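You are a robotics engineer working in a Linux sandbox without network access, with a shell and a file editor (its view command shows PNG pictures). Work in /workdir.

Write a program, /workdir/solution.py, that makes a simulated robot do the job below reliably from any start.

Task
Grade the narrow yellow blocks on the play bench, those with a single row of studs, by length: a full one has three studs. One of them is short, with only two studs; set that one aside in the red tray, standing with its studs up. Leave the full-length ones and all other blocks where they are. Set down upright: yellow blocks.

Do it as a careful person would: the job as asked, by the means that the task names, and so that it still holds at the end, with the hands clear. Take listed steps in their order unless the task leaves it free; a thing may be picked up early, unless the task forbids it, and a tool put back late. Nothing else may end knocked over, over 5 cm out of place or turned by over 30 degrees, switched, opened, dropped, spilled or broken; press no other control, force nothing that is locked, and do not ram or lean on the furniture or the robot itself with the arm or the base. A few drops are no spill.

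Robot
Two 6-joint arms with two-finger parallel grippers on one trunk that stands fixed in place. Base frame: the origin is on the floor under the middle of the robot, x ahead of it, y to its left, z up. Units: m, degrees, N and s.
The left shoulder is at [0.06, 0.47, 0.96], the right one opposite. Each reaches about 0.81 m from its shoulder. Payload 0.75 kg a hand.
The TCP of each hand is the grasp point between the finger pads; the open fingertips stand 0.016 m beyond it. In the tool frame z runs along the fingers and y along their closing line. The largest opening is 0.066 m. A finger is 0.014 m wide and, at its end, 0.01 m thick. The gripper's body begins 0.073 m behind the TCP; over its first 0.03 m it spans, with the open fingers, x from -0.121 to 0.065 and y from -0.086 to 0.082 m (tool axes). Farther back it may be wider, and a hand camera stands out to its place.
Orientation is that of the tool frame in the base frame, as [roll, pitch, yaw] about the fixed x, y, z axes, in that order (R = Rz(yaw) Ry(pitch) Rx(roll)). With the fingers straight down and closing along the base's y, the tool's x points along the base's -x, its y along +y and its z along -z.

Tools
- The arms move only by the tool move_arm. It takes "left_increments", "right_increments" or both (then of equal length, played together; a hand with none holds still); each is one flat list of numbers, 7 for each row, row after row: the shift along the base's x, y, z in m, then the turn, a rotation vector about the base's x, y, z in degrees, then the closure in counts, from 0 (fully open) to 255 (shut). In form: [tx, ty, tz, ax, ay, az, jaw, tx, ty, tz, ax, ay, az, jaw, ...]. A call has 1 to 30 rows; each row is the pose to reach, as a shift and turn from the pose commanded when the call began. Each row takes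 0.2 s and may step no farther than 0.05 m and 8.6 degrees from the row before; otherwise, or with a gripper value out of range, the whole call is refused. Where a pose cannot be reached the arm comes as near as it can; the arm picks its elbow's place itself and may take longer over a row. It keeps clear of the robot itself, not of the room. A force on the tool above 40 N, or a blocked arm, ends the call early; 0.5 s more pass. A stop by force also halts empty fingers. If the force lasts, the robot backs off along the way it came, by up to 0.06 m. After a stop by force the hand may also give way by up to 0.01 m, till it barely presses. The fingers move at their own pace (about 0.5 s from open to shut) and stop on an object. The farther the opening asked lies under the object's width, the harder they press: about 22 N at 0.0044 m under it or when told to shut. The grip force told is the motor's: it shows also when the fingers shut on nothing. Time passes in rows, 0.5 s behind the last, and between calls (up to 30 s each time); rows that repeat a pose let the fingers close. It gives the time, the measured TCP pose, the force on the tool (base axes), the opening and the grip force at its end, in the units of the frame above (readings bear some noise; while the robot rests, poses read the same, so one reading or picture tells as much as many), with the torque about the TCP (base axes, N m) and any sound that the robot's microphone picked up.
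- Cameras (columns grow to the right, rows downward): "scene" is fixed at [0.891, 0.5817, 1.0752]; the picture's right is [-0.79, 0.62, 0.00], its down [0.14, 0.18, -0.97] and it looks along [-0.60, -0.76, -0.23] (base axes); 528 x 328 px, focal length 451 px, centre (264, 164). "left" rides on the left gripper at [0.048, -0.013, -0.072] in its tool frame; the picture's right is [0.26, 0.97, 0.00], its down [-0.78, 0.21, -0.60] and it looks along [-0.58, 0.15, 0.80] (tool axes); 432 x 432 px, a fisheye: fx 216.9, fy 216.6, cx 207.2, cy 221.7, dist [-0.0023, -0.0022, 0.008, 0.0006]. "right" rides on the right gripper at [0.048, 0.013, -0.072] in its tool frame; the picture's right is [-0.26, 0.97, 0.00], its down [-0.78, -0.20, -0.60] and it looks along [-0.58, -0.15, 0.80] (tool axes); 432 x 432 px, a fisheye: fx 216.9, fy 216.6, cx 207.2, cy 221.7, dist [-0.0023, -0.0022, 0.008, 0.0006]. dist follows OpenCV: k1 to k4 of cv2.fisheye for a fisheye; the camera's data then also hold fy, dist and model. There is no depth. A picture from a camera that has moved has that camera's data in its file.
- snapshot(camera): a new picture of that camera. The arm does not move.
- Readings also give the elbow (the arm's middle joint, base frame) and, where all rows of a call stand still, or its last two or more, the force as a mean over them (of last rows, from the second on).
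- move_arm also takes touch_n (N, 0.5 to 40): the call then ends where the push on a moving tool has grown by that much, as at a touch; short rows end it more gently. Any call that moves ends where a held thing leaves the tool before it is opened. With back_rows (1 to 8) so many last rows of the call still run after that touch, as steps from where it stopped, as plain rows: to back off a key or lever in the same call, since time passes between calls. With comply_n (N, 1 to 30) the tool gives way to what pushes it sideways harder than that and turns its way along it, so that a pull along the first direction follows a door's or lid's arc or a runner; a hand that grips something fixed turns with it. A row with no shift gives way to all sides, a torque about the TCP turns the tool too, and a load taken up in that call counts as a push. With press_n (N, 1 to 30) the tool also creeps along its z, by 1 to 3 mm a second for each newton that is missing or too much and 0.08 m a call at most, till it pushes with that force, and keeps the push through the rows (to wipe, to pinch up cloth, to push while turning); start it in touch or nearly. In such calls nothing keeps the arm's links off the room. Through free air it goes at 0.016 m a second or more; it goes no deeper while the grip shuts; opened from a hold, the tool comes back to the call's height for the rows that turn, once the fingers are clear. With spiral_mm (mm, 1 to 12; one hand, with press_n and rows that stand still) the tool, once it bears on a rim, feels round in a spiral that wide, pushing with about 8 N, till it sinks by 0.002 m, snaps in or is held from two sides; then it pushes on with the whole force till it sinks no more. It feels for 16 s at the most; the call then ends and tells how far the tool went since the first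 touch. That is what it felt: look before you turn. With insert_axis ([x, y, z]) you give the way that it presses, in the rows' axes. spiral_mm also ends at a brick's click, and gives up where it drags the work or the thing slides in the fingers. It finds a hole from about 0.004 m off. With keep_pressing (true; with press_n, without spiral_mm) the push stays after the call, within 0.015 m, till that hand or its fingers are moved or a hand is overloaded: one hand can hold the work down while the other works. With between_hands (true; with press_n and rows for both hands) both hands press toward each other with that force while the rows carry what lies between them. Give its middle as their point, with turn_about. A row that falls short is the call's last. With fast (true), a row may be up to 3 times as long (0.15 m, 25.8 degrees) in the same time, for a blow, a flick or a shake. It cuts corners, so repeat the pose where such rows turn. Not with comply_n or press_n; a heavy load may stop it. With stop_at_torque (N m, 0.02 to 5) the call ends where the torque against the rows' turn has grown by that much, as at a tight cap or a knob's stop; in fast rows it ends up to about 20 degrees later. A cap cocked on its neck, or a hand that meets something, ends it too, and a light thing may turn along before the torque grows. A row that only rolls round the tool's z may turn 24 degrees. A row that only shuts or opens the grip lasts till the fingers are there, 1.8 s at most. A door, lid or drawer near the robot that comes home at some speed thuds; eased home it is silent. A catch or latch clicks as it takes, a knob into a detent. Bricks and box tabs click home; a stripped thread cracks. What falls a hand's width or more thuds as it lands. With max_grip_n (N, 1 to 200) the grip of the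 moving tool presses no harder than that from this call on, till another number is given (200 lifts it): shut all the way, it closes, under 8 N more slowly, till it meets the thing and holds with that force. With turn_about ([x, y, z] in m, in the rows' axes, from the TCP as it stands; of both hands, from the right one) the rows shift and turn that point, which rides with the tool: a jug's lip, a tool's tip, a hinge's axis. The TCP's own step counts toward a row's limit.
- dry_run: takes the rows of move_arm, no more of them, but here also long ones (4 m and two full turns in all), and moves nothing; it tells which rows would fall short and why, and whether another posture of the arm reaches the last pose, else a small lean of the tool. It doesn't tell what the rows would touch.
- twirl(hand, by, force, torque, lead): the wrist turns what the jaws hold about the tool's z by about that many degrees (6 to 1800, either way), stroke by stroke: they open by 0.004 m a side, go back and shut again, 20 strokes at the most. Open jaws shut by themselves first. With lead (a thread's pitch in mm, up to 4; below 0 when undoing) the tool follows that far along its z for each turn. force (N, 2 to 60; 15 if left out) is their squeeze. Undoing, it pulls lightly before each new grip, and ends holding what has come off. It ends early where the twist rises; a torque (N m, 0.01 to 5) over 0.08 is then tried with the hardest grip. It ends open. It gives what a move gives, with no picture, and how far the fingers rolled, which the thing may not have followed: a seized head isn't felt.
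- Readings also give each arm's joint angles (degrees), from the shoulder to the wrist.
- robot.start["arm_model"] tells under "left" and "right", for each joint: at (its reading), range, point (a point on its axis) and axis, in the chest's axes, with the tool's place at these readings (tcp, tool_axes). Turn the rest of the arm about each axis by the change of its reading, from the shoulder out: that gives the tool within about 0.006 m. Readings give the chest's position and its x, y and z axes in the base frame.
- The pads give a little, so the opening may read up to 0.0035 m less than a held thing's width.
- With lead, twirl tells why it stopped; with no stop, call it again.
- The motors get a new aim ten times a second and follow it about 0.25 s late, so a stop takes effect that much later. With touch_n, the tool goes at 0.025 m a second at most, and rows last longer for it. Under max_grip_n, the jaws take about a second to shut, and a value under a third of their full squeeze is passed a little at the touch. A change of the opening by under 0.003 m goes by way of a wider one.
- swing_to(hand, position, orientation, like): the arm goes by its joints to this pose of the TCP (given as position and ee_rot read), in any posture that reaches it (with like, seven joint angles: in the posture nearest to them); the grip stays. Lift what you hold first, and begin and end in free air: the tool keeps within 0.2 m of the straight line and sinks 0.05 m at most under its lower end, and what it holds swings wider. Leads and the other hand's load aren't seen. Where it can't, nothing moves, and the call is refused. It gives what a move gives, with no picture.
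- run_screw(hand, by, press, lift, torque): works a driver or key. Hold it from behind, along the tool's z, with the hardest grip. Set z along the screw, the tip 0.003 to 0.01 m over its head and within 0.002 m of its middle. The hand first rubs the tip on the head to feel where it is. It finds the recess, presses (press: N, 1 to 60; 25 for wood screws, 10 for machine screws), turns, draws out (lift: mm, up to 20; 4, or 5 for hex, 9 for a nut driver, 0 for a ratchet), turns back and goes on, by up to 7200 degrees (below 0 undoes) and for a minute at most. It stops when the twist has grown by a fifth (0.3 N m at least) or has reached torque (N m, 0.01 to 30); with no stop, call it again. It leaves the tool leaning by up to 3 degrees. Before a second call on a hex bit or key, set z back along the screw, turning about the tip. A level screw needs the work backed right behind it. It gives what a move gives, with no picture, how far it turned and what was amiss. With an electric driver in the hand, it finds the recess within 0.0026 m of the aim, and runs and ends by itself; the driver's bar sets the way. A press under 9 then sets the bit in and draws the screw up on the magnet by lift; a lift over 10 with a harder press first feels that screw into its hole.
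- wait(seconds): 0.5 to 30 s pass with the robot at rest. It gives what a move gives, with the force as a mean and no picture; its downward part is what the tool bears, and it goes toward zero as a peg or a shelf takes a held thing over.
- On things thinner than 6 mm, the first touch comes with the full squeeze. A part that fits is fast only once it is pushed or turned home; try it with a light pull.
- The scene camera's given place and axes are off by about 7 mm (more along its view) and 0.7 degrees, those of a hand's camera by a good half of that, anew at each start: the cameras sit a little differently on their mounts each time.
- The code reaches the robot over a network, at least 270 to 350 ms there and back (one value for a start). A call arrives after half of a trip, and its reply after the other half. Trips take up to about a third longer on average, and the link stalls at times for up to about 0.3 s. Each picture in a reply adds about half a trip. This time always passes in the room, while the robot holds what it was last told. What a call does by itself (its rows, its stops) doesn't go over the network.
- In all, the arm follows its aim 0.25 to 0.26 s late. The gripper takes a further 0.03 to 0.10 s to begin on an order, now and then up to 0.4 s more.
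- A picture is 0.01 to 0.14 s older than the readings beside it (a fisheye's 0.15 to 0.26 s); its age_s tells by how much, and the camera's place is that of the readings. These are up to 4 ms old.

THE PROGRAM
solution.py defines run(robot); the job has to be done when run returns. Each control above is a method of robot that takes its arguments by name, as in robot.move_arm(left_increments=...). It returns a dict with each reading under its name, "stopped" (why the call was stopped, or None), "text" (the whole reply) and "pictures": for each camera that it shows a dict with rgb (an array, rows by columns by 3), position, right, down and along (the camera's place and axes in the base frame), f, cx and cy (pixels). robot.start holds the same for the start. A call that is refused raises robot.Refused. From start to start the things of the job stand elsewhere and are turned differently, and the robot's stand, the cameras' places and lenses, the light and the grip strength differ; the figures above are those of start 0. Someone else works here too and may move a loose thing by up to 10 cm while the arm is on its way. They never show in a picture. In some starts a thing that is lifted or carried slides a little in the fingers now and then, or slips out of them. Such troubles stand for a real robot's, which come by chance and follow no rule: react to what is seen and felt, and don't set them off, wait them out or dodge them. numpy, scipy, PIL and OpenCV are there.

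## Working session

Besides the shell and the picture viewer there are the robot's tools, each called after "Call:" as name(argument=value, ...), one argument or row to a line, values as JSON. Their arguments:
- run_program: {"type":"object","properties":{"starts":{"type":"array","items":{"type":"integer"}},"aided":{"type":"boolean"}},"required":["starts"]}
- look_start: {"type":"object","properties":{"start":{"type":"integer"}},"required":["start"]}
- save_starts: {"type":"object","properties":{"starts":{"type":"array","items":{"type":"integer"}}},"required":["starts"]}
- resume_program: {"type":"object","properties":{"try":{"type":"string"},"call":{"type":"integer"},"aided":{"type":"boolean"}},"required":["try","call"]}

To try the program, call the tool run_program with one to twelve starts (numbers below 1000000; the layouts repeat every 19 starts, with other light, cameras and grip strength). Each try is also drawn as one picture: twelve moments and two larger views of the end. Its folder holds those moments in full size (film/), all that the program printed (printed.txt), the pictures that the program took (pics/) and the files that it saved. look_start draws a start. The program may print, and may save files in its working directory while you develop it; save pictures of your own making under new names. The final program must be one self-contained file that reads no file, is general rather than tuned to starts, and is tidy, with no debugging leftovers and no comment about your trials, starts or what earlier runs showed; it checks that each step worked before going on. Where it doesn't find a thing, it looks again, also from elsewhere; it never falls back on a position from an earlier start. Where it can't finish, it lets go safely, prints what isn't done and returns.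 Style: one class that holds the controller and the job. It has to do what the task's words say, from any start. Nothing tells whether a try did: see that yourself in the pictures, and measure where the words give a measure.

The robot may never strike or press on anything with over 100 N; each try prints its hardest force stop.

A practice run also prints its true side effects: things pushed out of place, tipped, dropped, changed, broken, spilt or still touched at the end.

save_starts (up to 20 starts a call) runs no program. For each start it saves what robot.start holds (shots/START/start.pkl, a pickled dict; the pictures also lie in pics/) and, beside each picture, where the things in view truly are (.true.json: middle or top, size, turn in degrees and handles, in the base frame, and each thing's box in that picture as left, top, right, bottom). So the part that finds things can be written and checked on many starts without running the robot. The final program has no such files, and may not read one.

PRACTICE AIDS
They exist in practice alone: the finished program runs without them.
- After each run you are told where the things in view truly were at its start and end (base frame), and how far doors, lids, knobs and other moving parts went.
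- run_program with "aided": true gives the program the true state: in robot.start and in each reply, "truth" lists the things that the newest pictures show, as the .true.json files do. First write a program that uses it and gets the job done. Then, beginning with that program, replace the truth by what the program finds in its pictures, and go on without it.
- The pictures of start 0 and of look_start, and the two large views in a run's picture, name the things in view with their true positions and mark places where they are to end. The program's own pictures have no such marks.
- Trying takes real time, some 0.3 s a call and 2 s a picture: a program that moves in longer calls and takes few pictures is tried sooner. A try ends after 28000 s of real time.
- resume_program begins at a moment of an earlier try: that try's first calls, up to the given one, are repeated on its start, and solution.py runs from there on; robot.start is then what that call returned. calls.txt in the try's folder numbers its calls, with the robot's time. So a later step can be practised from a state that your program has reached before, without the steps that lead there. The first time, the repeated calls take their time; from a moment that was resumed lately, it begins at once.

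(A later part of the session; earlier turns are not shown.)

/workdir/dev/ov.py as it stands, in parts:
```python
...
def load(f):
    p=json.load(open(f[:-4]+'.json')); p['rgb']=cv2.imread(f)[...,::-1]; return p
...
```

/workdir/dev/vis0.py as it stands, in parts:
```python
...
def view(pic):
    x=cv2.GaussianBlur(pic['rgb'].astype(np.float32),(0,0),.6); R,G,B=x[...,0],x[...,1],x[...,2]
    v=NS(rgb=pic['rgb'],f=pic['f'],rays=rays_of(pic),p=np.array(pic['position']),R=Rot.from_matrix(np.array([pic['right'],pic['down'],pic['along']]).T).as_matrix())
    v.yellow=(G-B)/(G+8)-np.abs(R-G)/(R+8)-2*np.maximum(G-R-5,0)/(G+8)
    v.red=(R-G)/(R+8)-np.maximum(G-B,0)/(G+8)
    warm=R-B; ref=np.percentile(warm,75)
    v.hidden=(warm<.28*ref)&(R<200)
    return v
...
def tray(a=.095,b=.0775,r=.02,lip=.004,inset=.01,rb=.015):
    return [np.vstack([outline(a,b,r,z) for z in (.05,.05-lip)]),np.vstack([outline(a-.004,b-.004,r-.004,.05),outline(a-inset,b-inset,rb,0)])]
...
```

View /workdir/dev/sheet.png

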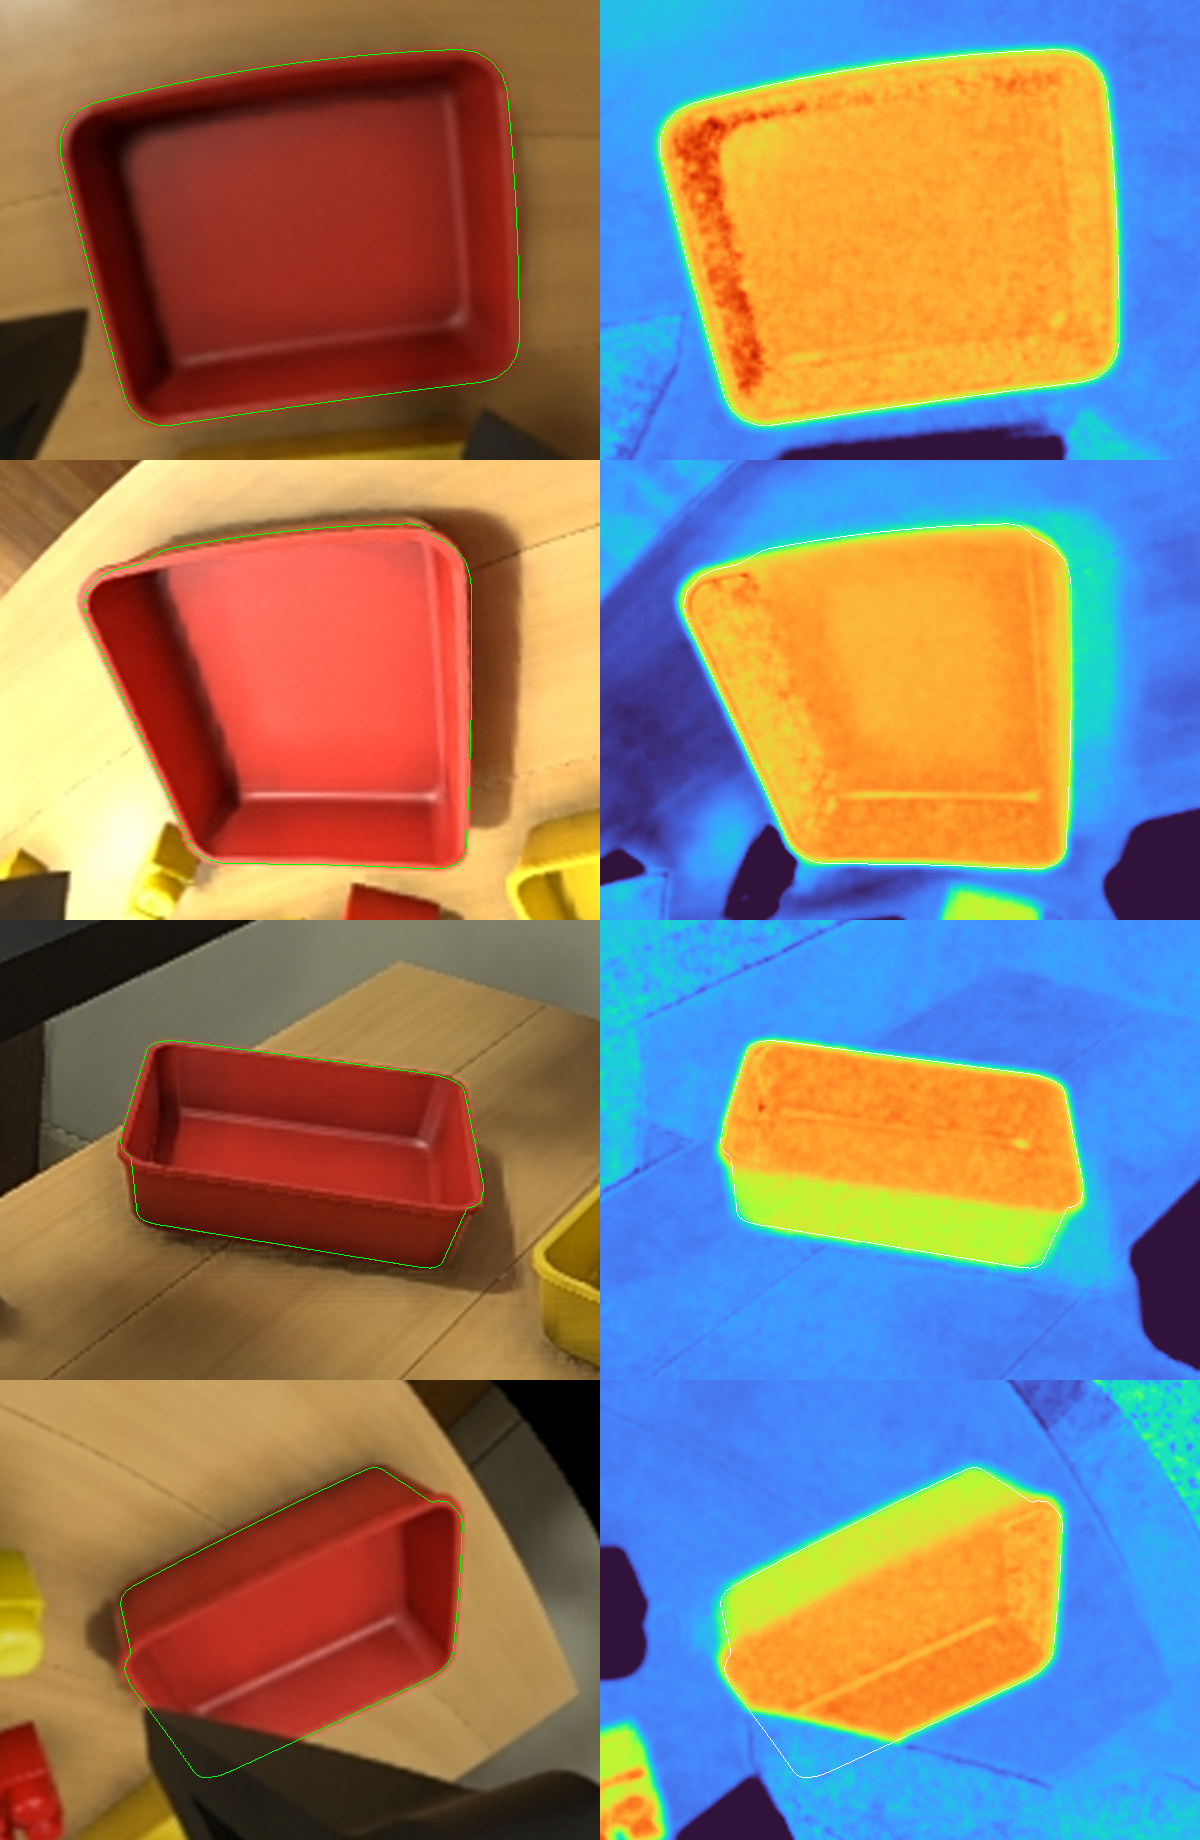

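```bash
cd /workdir; python3 - <<'E'
import json,numpy as np
A=np.zeros((3,3));b=np.zeros(3)
for s,(u,v) in {0:(209,134),2:(232,110),3:(254,121),4:(195,152),7:(176,93),11:(149,141),15:(206,140),18:(168,126)}.items():
    c=json.load(open(f'shots/{s}/pics/000_scene.json')); d=np.array(c['along'])+np.array(c['right'])*(u-c['cx'])/c['f']+np.array(c['down'])*(v-c['cy'])/c['f']; d/=np.linalg.norm(d)
    M=np.eye(3)-np.outer(d,d);A+=M;b+=M@c['position']
    t=(0.88-c['position'][2])/d[2]; print(s,np.round(c['position']+t*d,3))
print(np.linalg.solve(A,b))
E
cat > dev/p1_vision.py <<'E'
"""Set the short (two-stud) narrow yellow block upright in the red tray."""
from types import SimpleNamespace

import cv2
import numpy as np
from scipy.optimize import least_squares
from scipy.spatial.transform import Rotation

# Sizes in metres. Every look measures a thing's height anew, starting from BENCH_Z.
BENCH_Z = 0.76
PITCH = 0.033                   # stud spacing, and the width of a narrow block
BODY_HEIGHT = 0.0385
BLOCK_HEIGHT = 0.058
TRAY_HALF = np.array([0.095, 0.0775])
TRAY_HEIGHT = 0.05
TRAY_FLOOR = 0.004
WORK_AREA = np.array([[0.15, -0.85], [0.95, 0.65]])
UP = np.array([0.0, 0.0, 1.0])


# ---------------------------------------------------------------- geometry

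def turn(axis, degrees):
    """Rotation matrix (or a stack of them) about one of the axes 'x', 'y', 'z'."""
    angles = np.radians(np.asarray(degrees, float))[..., None]
    return Rotation.from_rotvec(angles * np.eye(3)["xyz".index(axis)]).as_matrix()


def spin(rotvec_degrees):
    return Rotation.from_rotvec(rotvec_degrees, degrees=True).as_matrix()


def rotvec(matrix):
    return Rotation.from_matrix(matrix).as_rotvec(degrees=True)


def wrap(degrees):
    return (degrees + 180.0) % 360.0 - 180.0


def unit(vectors):
    return vectors / (np.linalg.norm(vectors, axis=-1, keepdims=True) + 1e-12)


def rounded_rectangle(half_x, half_y, radius, z, per_corner=5):
    quarter = np.repeat(np.arange(4), per_corner) * np.pi / 2
    angle = quarter + np.tile(np.linspace(0, np.pi / 2, per_corner), 4)
    return np.column_stack([
        np.sign(np.cos(quarter + 0.7)) * (half_x - radius) + radius * np.cos(angle),
        np.sign(np.sin(quarter + 0.7)) * (half_y - radius) + radius * np.sin(angle),
        np.full(len(angle), z)])


def block_shape(length, width):
    """Convex parts of a block; origin in the middle of its base, x along it, z to the studs."""
    body = np.vstack([rounded_rectangle(length * PITCH / 2, width * PITCH / 2, 0.002, z, 2)
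                      for z in (0.0, BODY_HEIGHT)])
    stud = np.vstack([rounded_rectangle(r, r, r - 0.002, z, 4) for r, z in
                      ((0.014, BODY_HEIGHT), (0.014, BLOCK_HEIGHT - 0.0025), (0.012, BLOCK_HEIGHT))])
    return [body] + [stud + [(i - (length - 1) / 2) * PITCH, (j - (width - 1) / 2) * PITCH, 0.0]
                     for i in range(length) for j in range(width)]


SHAPES = {
    "short": block_shape(2, 1),
    "full": block_shape(3, 1),
    "square": block_shape(2, 2),
    "wide": block_shape(4, 2),
    "tray": [np.vstack([rounded_rectangle(*TRAY_HALF, 0.019, z) for z in (TRAY_HEIGHT, 0.045)]),
             np.vstack([rounded_rectangle(*TRAY_HALF - 0.004, 0.015, TRAY_HEIGHT),
                        rounded_rectangle(*TRAY_HALF - 0.012, 0.012, 0.0)])],
}
CORNERS = {kind: np.vstack(parts) for kind, parts in SHAPES.items()}
RESTS = {"upright": np.eye(3), "on its side": turn("x", 90),
         "on end": turn("y", 90), "upside down": turn("x", 180)}
YELLOW_KINDS = [("short", rest) for rest in RESTS] + [
    ("full", "upright"), ("full", "on its side"), ("square", "upright"), ("wide", "upright")]


def resting_pose(kind, rest, x, y, floor, yaw):
    """Pose of a thing whose outline is centred on (x, y), resting at the height floor."""
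    corners = CORNERS[kind] @ RESTS[rest].T
    anchor = (corners.min(0) + corners.max(0)) / 2
    anchor[2] = corners[:, 2].min()
    heading = turn("z", yaw)
    place = np.stack(np.broadcast_arrays(x, y, floor), axis=-1)
    return place - heading @ anchor, heading @ RESTS[rest]


# ---------------------------------------------------------------- pictures

def disc(radius):
    return cv2.getStructuringElement(cv2.MORPH_ELLIPSE, (2 * radius + 1, 2 * radius + 1))


def grow(mask, radius):
    return cv2.dilate(mask.astype(np.uint8), disc(radius)) > 0


def lens_radius(picture, angle):
    """Distance from the picture's centre, in focal lengths, of a ray at this angle."""
    if picture.get("model") != "fisheye":
        return np.tan(np.minimum(angle, 1.5))
    return angle * (1 + sum(k * angle ** (2 * i + 2) for i, k in enumerate(picture["dist"])))


def make_view(picture, pivot=None, lean=np.zeros(3)):
    """Rays and colour maps of a picture; its camera is turned by lean about pivot."""
    rows, columns = picture["rgb"].shape[:2]
    focal = np.array([picture["f"], picture.get("fy", picture["f"])])
    centre = np.array([picture["cx"], picture["cy"]]) - 0.5
    plane = (np.dstack(np.meshgrid(np.arange(columns), np.arange(rows))) - centre) / focal
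    angles = np.linspace(0, 1.5, 1500)
    angle = np.interp(np.linalg.norm(plane, axis=2), lens_radius(picture, angles), angles)
    rays = np.dstack([unit(plane) * np.sin(angle)[..., None], np.cos(angle)])

    position = np.array(picture["position"], float)
    pivot = position if pivot is None else pivot
    axes = Rotation.from_matrix(np.column_stack([picture[k] for k in ("right", "down", "along")]))
    axes = spin(lean) @ axes.as_matrix()

    r, g, b = np.moveaxis(cv2.GaussianBlur(picture["rgb"].astype(np.float32), (0, 0), 0.6), 2, 0)
    yellow = (g - b) / (g + 8) - np.abs(r - g) / (r + 8) - 2 * np.maximum(g - r - 5, 0) / (g + 8)
    red = np.minimum((r - g) / (r + 8) - np.maximum(g - b, 0) / (g + 8), 0.35)
    cool = np.maximum(g, b) - r > 0.25 * np.maximum(g, b) + 6
    # Fingers, and blue or green things, may hide an outline: they count neither for nor against it.
    hidden = (r - b < 0.3 * np.percentile(r - b, 80)) & (r < 200) | cool
    return SimpleNamespace(
        picture=picture, focal=focal, centre=centre, rays=rays @ axes.T, axes=axes, pivot=pivot,
        position=pivot + spin(lean) @ (position - pivot), hidden=hidden, cool=cool,
        level={"yellow": yellow, "red": red},
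        mask={"yellow": (yellow > 0.52) & ~hidden, "red": (red > 0.1) & ~hidden})


def sample(view, image, points, outside):
    """What a map of the picture holds where these points appear."""
    local = unit((points - view.position) @ view.axes)
    radius = lens_radius(view.picture, np.arccos(np.clip(local[..., 2], 0, 1)))
    pixels = np.rint(unit(local[..., :2]) * radius[..., None] * view.focal + view.centre).astype(int)
    inside = (local[..., 2] > 0.1) & np.all((pixels >= 0) & (pixels < image.shape[::-1]), axis=-1)
    pixels[~inside] = 0
    return np.where(inside, image[pixels[..., 1], pixels[..., 0]], outside)


def outline_distance(kind, offset, rot, rays):
    """Signed angle from each ray to the outline of a thing at this offset from the camera."""
    distance = np.full(len(rays), np.inf)
    for part in SHAPES[kind]:
        corners = unit(part @ rot.T + offset)
        middle = unit(corners.mean(0))
        across = unit(np.array([middle[2], 0.0, -middle[0]]))
        plane = corners @ np.column_stack([across, np.cross(middle, across)])
        plane /= np.maximum(corners @ middle, 0.05)[:, None]
        hull = corners[cv2.convexHull(plane.astype(np.float32), returnPoints=False).ravel()]
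        normals = unit(np.cross(hull, np.roll(hull, -1, axis=0)))
        normals *= -np.sign(normals @ middle)[:, None]
        distance = np.minimum(distance, (rays @ normals.T).max(axis=1))
    return distance


def silhouette(view, kind, pos, rot):
    corners = unit(CORNERS[kind] @ rot.T + pos - view.position)
    middle = unit(corners.mean(0))
    inside = view.rays @ middle >= (corners @ middle).min()
    inside[inside] = outline_distance(kind, pos - view.position, rot, view.rays[inside]) < 0
    return inside


def blobs(mask, least):
    contours, _ = cv2.findContours(mask.astype(np.uint8), cv2.RETR_EXTERNAL, cv2.CHAIN_APPROX_NONE)
    return [cv2.drawContours(np.zeros(mask.shape, np.uint8), [c], -1, 1, -1) > 0
            for c in sorted(contours, key=cv2.contourArea, reverse=True) if cv2.contourArea(c) >= least]


def edge_patch(view, colour, blob, ignore):
    """Pixels round a blob's edge, each with how much it belongs to the blob (0 to 1)."""
    size = np.sqrt(blob.sum())
    band = int(np.clip(size / 5, 5, 14))
    usable = ~grow(view.hidden | ignore, 1)
    zone = grow(blob, band) & grow(~blob, band) & usable
    around = zone & ~grow(blob, 2)
    edge = (blob & grow(~blob, 1) & usable).sum()
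    if around.sum() < 20 or edge < 15:
        return None
    level = view.level[colour]
    high = np.median(level[blob])
    low = np.clip(np.median(level[around]), high - 0.55, high - 0.2)
    share = np.clip(2 * (level - low) / (high - low) - 0.5, 0, 1)
    share[~grow(~blob, 2)] = 1.0
    chosen = np.random.default_rng(0).permutation(np.flatnonzero(zone))[:1200]
    return SimpleNamespace(rays=view.rays.reshape(-1, 3)[chosen], share=share.ravel()[chosen],
                           weight=zone.sum() / len(chosen) / edge, size=size, edge=edge)


def edge_errors(view, patch, kind, pos, rot, blur, every=1):
    """Residuals whose norm is about the outline's mean error in pixels."""
    distance = outline_distance(kind, pos - view.position, rot, patch.rays[::every]) * view.focal[0]
    errors = 0.5 - 0.5 * np.tanh(distance / blur) - patch.share[::every]
    return errors * np.sqrt(3 * blur * patch.weight * every)


def fit_outline(view, patch, kind, pose_of, start, prior, spread):
    """Parameters of pose_of that best match the patch, held near prior by spread."""
    def residuals(x, blur, every):
        return np.concatenate([6 * edge_errors(view, patch, kind, *pose_of(x), blur, every),
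                               (x - prior) / spread])
    x = np.array(start, float)
    for blur, every in ((np.clip(patch.size / 12, 2.5, 8), 3), (1.2, 1)):
        result = least_squares(residuals, x, args=(blur, every), method="lm", ftol=2e-3, max_nfev=120)
        x = result.x
    return x, 2 * result.cost


def agreement(view, colour, blob, kind, pos, rot):
    """Overlap of a pose's silhouette with the blob, and the share of the thing in plain view."""
    drawn = silhouette(view, kind, pos, rot)
    known = ~grow(view.hidden | view.mask[colour] & ~blob, 1)
    overlap = (drawn & blob & known).sum() / max(((drawn | blob) & known).sum(), 1)
    return overlap, sample(view, known, CORNERS[kind] @ rot.T + pos, False).mean()


def fit_resting(view, patch, kind, rest, guess, lean_spread):
    """Place (x, y, floor, yaw) of a resting thing, with the lean of the camera that it implies."""
    def pose_of(x):
        pos, rot = resting_pose(kind, rest, *x[:3] / 1000, x[3])
        back = spin([-x[4], -x[5], 0.0])
        return view.pivot + back @ (pos - view.pivot), back @ rot
    start = np.array([*np.multiply(guess[:3], 1000), guess[3], 0.0, 0.0])
    x, cost = fit_outline(view, patch, kind, pose_of, start, start,
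                          np.array([200, 200, 10, 200, lean_spread, lean_spread]))
    pos, rot = resting_pose(kind, rest, *x[:3] / 1000, x[3])
    return SimpleNamespace(kind=kind, rest=rest, xy=x[:2] / 1000, floor=x[2] / 1000, yaw=x[3], pos=pos,
                           rot=rot, lean=np.array([x[4], x[5], 0.0]), cost=cost, shown=pose_of(x))


def where_on_bench(view, blob, height):
    """Where the middle of a blob lies, taken to be this high over the bench; None if far off."""
    ray = view.rays[blob].mean(0)
    if ray[2] > -0.1:
        return None
    xy = (view.position + ray * (BENCH_Z + height - view.position[2]) / ray[2])[:2]
    return xy if np.all((xy > WORK_AREA[0]) & (xy < WORK_AREA[1])) else None


def identify(view, colour, blob, kinds, lean_spread, ignore=False):
    """The (kind, rest) among kinds that explains a blob best, with its place; None if none does."""
    patch = edge_patch(view, colour, blob, view.mask[colour] & ~blob | ignore)
    if patch is None:
        return None
    guesses = []
    for kind, rest in kinds:
        xy = where_on_bench(view, blob, np.ptp((CORNERS[kind] @ RESTS[rest].T)[:, 2]) * 0.55)
        if xy is None:
            return None
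        yaws = np.arange(0, 180 if rest in ("upright", "upside down") else 360, 15)
        errors = np.array([np.linalg.norm(edge_errors(
            view, patch, kind, *resting_pose(kind, rest, *xy, BENCH_Z, yaw), patch.size / 12, 4))
            for yaw in yaws])
        dips = np.flatnonzero((errors <= np.roll(errors, 1)) & (errors <= np.roll(errors, -1)))
        guesses += [(errors[i], kind, rest, (*xy, BENCH_Z, yaws[i])) for i in dips]
    guesses.sort(key=lambda guess: guess[0])
    fits = sorted((fit_resting(view, patch, *guess[1:], lean_spread) for guess in guesses[:7]),
                  key=lambda fit: fit.cost)
    best = fits[0]
    best.rivals = {(fit.kind, fit.rest): fit.cost - best.cost for fit in fits[::-1]}
    best.overlap, best.seen = agreement(view, colour, blob & ~np.asarray(ignore), best.kind, *best.shown)
    best.size = patch.size
    return best
E
cat > dev/dataset.py <<'E'
import pickle,glob,numpy as np
def dataset():
    for s in sorted(glob.glob('/workdir/shots/*'),key=lambda s:int(s.split('/')[-1])):
        import json
        st=pickle.load(open(s+'/start.pkl','rb')); T=json.load(open(s+'/pics/000_scene.true.json'))['things']
        for h,pic in st['pictures'].items():
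            yield 's'+s.split('/')[-1],h,pic,(None if h=='scene' else np.array(st[h+'_position'])),T
    for f in sorted(glob.glob('/workdir/runs/00[23]_*/log.pkl')):
        log=pickle.load(open(f,'rb')); T=log[0][1]['truth']
        for i,e in enumerate(log):
            tag,r=e[:2]
            if tag=='shut':break
            if 'right_position' in r: last=r
            if tag=='start':continue
            for h,pic in r['pictures'].items():
                yield 'r'+f.split('start')[1].split('/')[0]+'_%d'%i,h,pic,(None if h=='scene' else np.array(last[h+'_position'])),T
E
cat > dev/t1.py <<'E'
import sys,time; sys.path.insert(0,'/workdir/dev')
from p1_vision import *; from dataset import *
np.set_printoptions(suppress=True,linewidth=180,formatter={'float':lambda x:'%5.1f'%x})
out=[]
for k,(name,h,pic,tcp,T) in enumerate(dataset()):
    if k%2!=int(sys.argv[1]):continue
    t0=time.time(); v=make_view(pic,tcp); ls=.7 if h=='scene' else 4
    res=[]
    for b in blobs(v.mask['red'],600)[:2]:
        f=identify(v,'red',b,[('tray','upright')],ls)
        if f: res.append(f)
    for b in blobs(v.mask['yellow'],120):
        f=identify(v,'yellow',b,YELLOW_KINDS,ls)
        if f: res.append(f)
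    out.append((name,h,T,res,time.time()-t0,v.position))
import pickle; pickle.dump(out,open('dev/t1_%s.pkl'%sys.argv[1],'wb'))
E
export OMP_NUM_THREADS=1; time (python3 dev/t1.py 0 & python3 dev/t1.py 1; wait)
```

```text
0 [ 0.279 -0.427  0.88 ]
2 [ 0.236 -0.439  0.88 ]
3 [ 0.25  -0.366  0.88 ]
4 [ 0.287 -0.247  0.88 ]
7 [ 0.209 -0.52   0.88 ]
11 [ 0.264 -0.467  0.88 ]
15 [ 0.251 -0.399  0.88 ]
18 [ 0.264 -0.447  0.88 ]
[ 0.18853324 -0.56883876  0.84364326]
Still running in the background as job /tmp/bash_jobs.1000/971b5d35e89a (pid 1332).
```

```bash
cd /workdir; cat /tmp/bash_jobs.1000/971b5d35e89a/stderr | tail -5; cat > dev/t1r.py <<'E'
import sys; sys.path.insert(0,'/workdir/dev')
from p1_vision import *; import pickle
np.set_printoptions(suppress=True,linewidth=180,formatter={'float':lambda x:'%5.1f'%x})
out=sum((pickle.load(open(f'dev/t1_{i}.pkl','rb')) for i in (0,1)),[])
print('time',np.percentile([o[4] for o in out],[50,90,100]))
tp=[];fp=[];tr=[];trf=[];miss=[]
for name,h,T,res,dt,cp in sorted(out,key=lambda o:o[0]):
    b=np.array(T[0]['centre'][:2]); t=np.array(T[1]['top'][:2])
    for f in res:
        if f.kind=='tray':
            e=np.linalg.norm(f.xy-t)
            (tr if e<.06 else trf).append((name,h,e*1000,wrap(2*(f.yaw-T[1]['yaw']))/2,f.overlap,f.seen,f.cost,f.floor,f.lean))
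        else:
            e=np.linalg.norm(f.xy-b)
            if e<.06:
                (tp if (f.kind,f.rest)==('short','upright') else miss).append((name,h,e*1000,wrap(2*(f.yaw-T[0]['yaw']))/2,f.overlap,f.seen,f.cost,f.size,f.kind,f.rest))
            elif f.kind=='short': fp.append((name,h,f.xy.round(2).tolist(),f.rest,round(f.overlap,2),round(f.seen,2),round(f.cost),round(f.size)))
def pc(L,i): return np.percentile([abs(x[i]) for x in L],[0,5,25,50,75,95,100]).round(2).tolist()
for nm,L in (('block',tp),('tray',tr)):
    print(nm,len(L))
    for i,n in enumerate(['err','yaw','overlap','seen','cost'],2): print('  ',n,pc(L,i))
print('tray false',len(trf),sorted([(round(x[4],2),round(x[6])) for x in trf])[-6:])
print('tray poor',[(x[0],x[1],round(x[2]),round(x[3]),round(x[4],2),round(x[5],2),round(x[6])) for x in tr if x[4]<.93 or abs(x[3])>10])
print('miss',[(x[0],x[1],round(x[4],2),round(x[5],2),round(x[6]),round(x[7]),x[8],x[9]) for x in miss if x[5]>.7],len(miss))
print('fp',len(fp)); 
for x in fp:
    if x[4]>.82 and x[5]>.85: print('  ',x)
print('scene',[(x[0],round(x[2]),round(x[3]),round(x[4],2),round(x[6])) for x in tp if x[1]=='scene'])
print('scene tray',[(x[0],round(x[2]),round(x[3]),round(x[4],2),round(x[6])) for x in tr if x[1]=='scene'])
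for x in sorted(tr,key=lambda x:(x[0].split('_')[0],x[1])):
    if x[0][0]=='r' and x[1]=='left' and x[0][1] in '71' and x[5]>.6: print(x[0],'%.0f %.1f ov %.2f seen %.2f cost %.0f z %.3f'%x[2:8],x[8][:2])
E
python3 dev/t1r.py
```

```text
real	10m40.292s
user	20m38.271s
sys	0m0.941s
time [  8.4  13.2  25.9]
block 97
   err [0.86, 2.95, 8.13, 13.91, 27.85, 44.96, 58.0]
   yaw [0.05, 0.17, 0.91, 1.7, 2.96, 5.22, 23.76]
   overlap [0.56, 0.76, 0.87, 0.93, 0.96, 0.97, 0.99]
   seen [0.6, 0.93, 1.0, 1.0, 1.0, 1.0, 1.0]
   cost [6.86, 8.79, 11.53, 15.16, 22.05, 71.44, 118.11]
tray 132
   err [0.35, 1.95, 6.88, 12.16, 16.71, 34.13, 59.25]
   yaw [0.01, 0.08, 0.86, 2.19, 3.78, 38.08, 88.05]
   overlap [0.73, 0.92, 0.97, 0.98, 0.99, 1.0, 1.0]
   seen [0.22, 0.35, 0.72, 0.92, 1.0, 1.0, 1.0]
   cost [7.23, 9.7, 14.52, 22.02, 45.82, 141.04, 425.22]
tray false 109 [(np.float64(0.9), 119), (np.float64(0.92), 52), (np.float64(0.92), 151), (np.float64(0.92), 158), (np.float64(0.92), 173), (np.float64(0.93), 51)]
tray poor [('r0_59', 'right', 20, 2, np.float64(0.82), np.float64(0.56), 182), ('r0_61', 'right', 25, 1, np.float64(0.73), np.float64(0.5), 139), ('r11_23', 'right', 13, 1, np.float64(0.93), np.float64(0.75), 124), ('r11_41', 'right', 51, 71, np.float64(0.92), np.float64(0.71), 149), ('r11_59', 'right', 17, -11, np.float64(0.93), np.float64(0.84), 124), ('r18_101', 'left', 26, -4, np.float64(0.89), np.float64(1.0), 313), ('r18_105', 'left', 6, -3, np.float64(0.88), np.float64(1.0), 340), ('r18_121', 'left', 35, -4, np.float64(0.89), np.float64(1.0), 425), ('r18_123', 'left', 13, -5, np.float64(0.93), np.float64(0.85), 372), ('r7_21', 'right', 46, -79, np.float64(0.97), np.float64(0.5), 19), ('r7_3', 'right', 38, 3, np.float64(0.93), np.float64(0.25), 19), ('r7_39', 'right', 34,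 -85, np.float64(0.96), np.float64(0.25), 26), ('r7_59', 'right', 39, -80, np.float64(0.96), np.float64(0.38), 47), ('s12', 'right', 4, 88, np.float64(0.98), np.float64(0.31), 20), ('s15', 'right', 59, 87, np.float64(0.96), np.float64(0.5), 48), ('s3', 'right', 34, 88, np.float64(0.99), np.float64(0.48), 10), ('s3', 'scene', 2, 1, np.float64(0.91), np.float64(1.0), 124), ('s4', 'scene', 14, -1, np.float64(0.93), np.float64(1.0), 133)]
miss [('r11_101', 'left', np.float64(0.61), np.float64(0.93), 106, 21, 'short', 'on end'), ('r11_123', 'left', np.float64(0.84), np.float64(0.98), 80, 28, 'short', 'upside down'), ('r18_19', 'right', np.float64(0.76), np.float64(0.88), 61, 28, 'short', 'on end'), ('r7_123', 'left', np.float64(0.8), np.float64(0.79), 65, 28, 'short', 'on its side'), ('s18', 'scene', np.float64(0.64), np.float64(0.98), 310, 39, 'full', 'upright'), ('s2', 'left', np.float64(0.91), np.float64(0.71), 26, 22, 'full', 'on its side'), ('s5', 'scene', np.float64(0.74), np.float64(0.8), 347, 59, 'wide', 'upright')] 10
fp 171
   ('r0_103', 'left', [0.44, -0.06], 'on end', np.float64(0.91), np.float64(0.9), 81, 34)
   ('r0_19', 'right', [0.59, -0.55], 'upside down', np.float64(0.87), np.float64(0.95), 43, 27)
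   ('r0_23', 'right', [0.79, -0.56], 'upright', np.float64(0.87), np.float64(1.0), 27, 22)
   ('r0_3', 'right', [0.87, 0.17], 'upside down', np.float64(0.88), np.float64(0.95), 48, 23)
   ('r0_39', 'right', [0.77, -0.27], 'upright', np.float64(0.92), np.float64(0.97), 44, 35)
   ('r0_39', 'right', [0.77, -0.52], 'on end', np.float64(0.86), np.float64(0.97), 39, 27)
   ('r0_41', 'right', [0.77, -0.53], 'on end', np.float64(0.89), np.float64(0.95), 39, 27)
   ('r11_43', 'right', [0.5, -0.22], 'upright', np.float64(0.96), np.float64(0.88), 34, 51)
   ('r11_81', 'left', [0.63, -0.41], 'upright', np.float64(0.88), np.float64(0.96), 31, 21)
   ('r18_101', 'left', [0.47, -0.42], 'on its side', np.float64(0.9), np.float64(0.86), 18, 15)
   ('r18_103', 'left', [0.51, -0.43], 'on its side', np.float64(0.91), np.float64(0.96), 32, 22)
   ('r18_103', 'left', [0.88, -0.61], 'on its side', np.float64(0.89), np.float64(0.89), 10, 12)
   ('r18_105', 'left', [0.37, -0.31], 'upside down', np.float64(0.83), np.float64(0.97), 97, 25)
   ('r18_105', 'left', [0.38, -0.47], 'on its side', np.float64(0.87), np.float64(1.0), 24, 20)
   ('r18_121', 'left', [0.45, -0.38], 'on its side', np.float64(0.94), np.float64(0.88), 17, 17)
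   ('r18_23', 'right', [0.38, -0.23], 'on end', np.float64(0.84), np.float64(0.96), 361, 69)
   ('r18_61', 'right', [0.61, -0.5], 'upright', np.float64(0.86), np.float64(1.0), 61, 27)
   ('r18_65', 'left', [0.52, -0.18], 'upright', np.float64(0.87), np.float64(1.0), 74, 32)
   ('r18_83', 'left', [0.31, -0.28], 'upright', np.float64(0.86), np.float64(0.98), 83, 31)
   ('r18_83', 'left', [0.45, -0.45], 'on its side', np.float64(0.89), np.float64(0.96), 65, 22)
   ('r18_83', 'left', [0.5, -0.47], 'on its side', np.float64(0.91), np.float64(1.0), 34, 20)
   ('r7_43', 'right', [0.42, -0.48], 'upright', np.float64(0.87), np.float64(0.96), 47, 23)
   ('r8_10', 'scene', [0.44, -0.32], 'upright', np.float64(0.89), np.float64(0.96), 132, 42)
   ('r8_14', 'scene', [0.44, -0.32], 'upright', np.float64(0.89), np.float64(0.96), 150, 42)
   ('s0', 'right', [0.81, -0.59], 'on end', np.float64(0.84), np.float64(0.95), 35, 14)
   ('s11', 'left', [0.39, -0.19], 'upside down', np.float64(0.92), np.float64(0.96), 40, 26)
   ('s15', 'scene', [0.09, -0.71], 'on its side', np.float64(0.86), np.float64(0.9), 64, 14)
   ('s17', 'scene', [0.11, -0.59], 'on its side', np.float64(0.85), np.float64(0.94), 79, 13)
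scene [('r11_126', 22, 2, np.float64(0.8), 21), ('r7_126', 45, 2, np.float64(0.81), 15), ('r8_10', 35, 0, np.float64(0.96), 14), ('r8_14', 45, 2, np.float64(0.91), 25), ('s1', 20, -2, np.float64(0.82), 18), ('s10', 46, -3, np.float64(0.64), 26), ('s11', 28, 0, np.float64(0.77), 21), ('s12', 3, -2, np.float64(0.94), 35), ('s13', 9, -4, np.float64(0.84), 31), ('s14', 43, 0, np.float64(0.86), 35), ('s16', 20, -1, np.float64(0.97), 11), ('s18', 28, -2, np.float64(0.8), 22), ('s2', 33, 0, np.float64(0.74), 27), ('s5', 7, 1, np.float64(0.99), 11), ('s6', 28, 0, np.float64(0.96), 14), ('s7', 51, 1, np.float64(0.82), 18), ('s8', 33, 2, np.float64(0.93), 23), ('s9', 28, 0, np.float64(0.97), 15)]
scene tray [('r0_126', 14, -2, np.float64(0.98), 36), ('r11_126', 18, 2, np.float64(0.99), 30), ('r18_126', 7, 0, np.float64(0.98), 30), ('r7_126', 8, 0, np.float64(0.96), 53), ('r8_10', 12, 0, np.float64(0.97), 31), ('r8_14', 31, -1, np.float64(0.96), 53), ('s0', 16, -1, np.float64(0.97), 49), ('s1', 21, -1, np.float64(0.96), 74), ('s10', 21, -1, np.float64(0.99), 26), ('s11', 17, 2, np.float64(0.99), 31), ('s12', 18, 0, np.float64(0.97), 28), ('s13', 14, 0, np.float64(0.95), 85), ('s14', 28, 1, np.float64(0.98), 36), ('s15', 25, -1, np.float64(0.98), 23), ('s16', 8, 0, np.float64(0.97), 22), ('s17', 25, -2, np.float64(0.98), 30), ('s18', 6, 0, np.float64(0.98), 21), ('s2', 21, 0, np.float64(0.98), 34), ('s3', 2, 1, np.float64(0.91), 124), ('s4', 14, -1, np.float64(0.93), 133), ('s5', 27, 0, np.float64(0.97), 17), ('s6', 7, -1, np.float64(0.98), 16), ('s7', 11, 0, np.float64(0.95), 81), ('s8', 12, -1, np.float64(0.97), 23), ('s9', 6, 2, np.float64(0.98), 21)]
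r11_101 3 -3.8 ov 0.99 seen 0.93 cost 21 z 0.772 [ -2.0   1.5]
r11_103 9 -3.1 ov 0.99 seen 1.00 cost 15 z 0.768 [ -1.9  -0.8]
r11_105 9 -4.8 ov 0.99 seen 1.00 cost 25 z 0.762 [ -1.1   1.7]
r11_121 4 -4.1 ov 0.99 seen 0.97 cost 26 z 0.768 [ -1.2   0.6]
r11_123 11 -3.7 ov 0.98 seen 1.00 cost 26 z 0.770 [ -2.6   0.4]
r11_65 5 -4.0 ov 1.00 seen 0.82 cost 25 z 0.767 [ -0.8   1.6]
r11_83 6 -4.4 ov 0.99 seen 0.94 cost 16 z 0.770 [  1.0   1.3]
r11_85 14 -4.1 ov 0.98 seen 1.00 cost 38 z 0.767 [ -1.2   2.4]
r18_101 26 -4.1 ov 0.89 seen 1.00 cost 313 z 0.788 [-11.7   5.3]
r18_103 15 -2.8 ov 0.99 seen 1.00 cost 31 z 0.761 [ -5.6  -2.4]
r18_105 6 -2.6 ov 0.88 seen 1.00 cost 340 z 0.763 [ -4.6   2.0]
r18_121 35 -3.7 ov 0.89 seen 1.00 cost 425 z 0.805 [-14.7   7.7]
r18_123 13 -5.2 ov 0.93 seen 0.85 cost 372 z 0.768 [ -5.7   1.9]
r18_65 5 -1.9 ov 0.99 seen 1.00 cost 13 z 0.769 [ -5.2  -0.3]
r18_81 13 -3.9 ov 0.98 seen 1.00 cost 22 z 0.762 [ -3.5  -1.2]
r18_83 9 -0.5 ov 0.97 seen 1.00 cost 51 z 0.771 [ -4.8   0.4]
r18_85 2 -2.8 ov 0.99 seen 1.00 cost 15 z 0.766 [ -4.7   0.5]
r7_103 9 -4.5 ov 0.99 seen 1.00 cost 24 z 0.759 [ -0.0  -0.7]
r7_105 10 -4.4 ov 0.98 seen 1.00 cost 38 z 0.760 [  0.8  -0.4]
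r7_121 3 -3.8 ov 0.99 seen 0.96 cost 7 z 0.766 [  1.1   2.8]
r7_123 0 -3.8 ov 0.99 seen 0.95 cost 16 z 0.764 [  0.8   2.8]
r7_65 6 -3.8 ov 0.99 seen 0.95 cost 11 z 0.765 [  2.0   2.6]
r7_81 1 -3.8 ov 0.99 seen 0.95 cost 16 z 0.762 [  0.5   2.7]
r7_83 0 -3.6 ov 0.99 seen 0.96 cost 50 z 0.764 [ -0.3   3.0]
r7_85 15 -3.4 ov 0.97 seen 1.00 cost 30 z 0.760 [ -1.3  -0.4]
```

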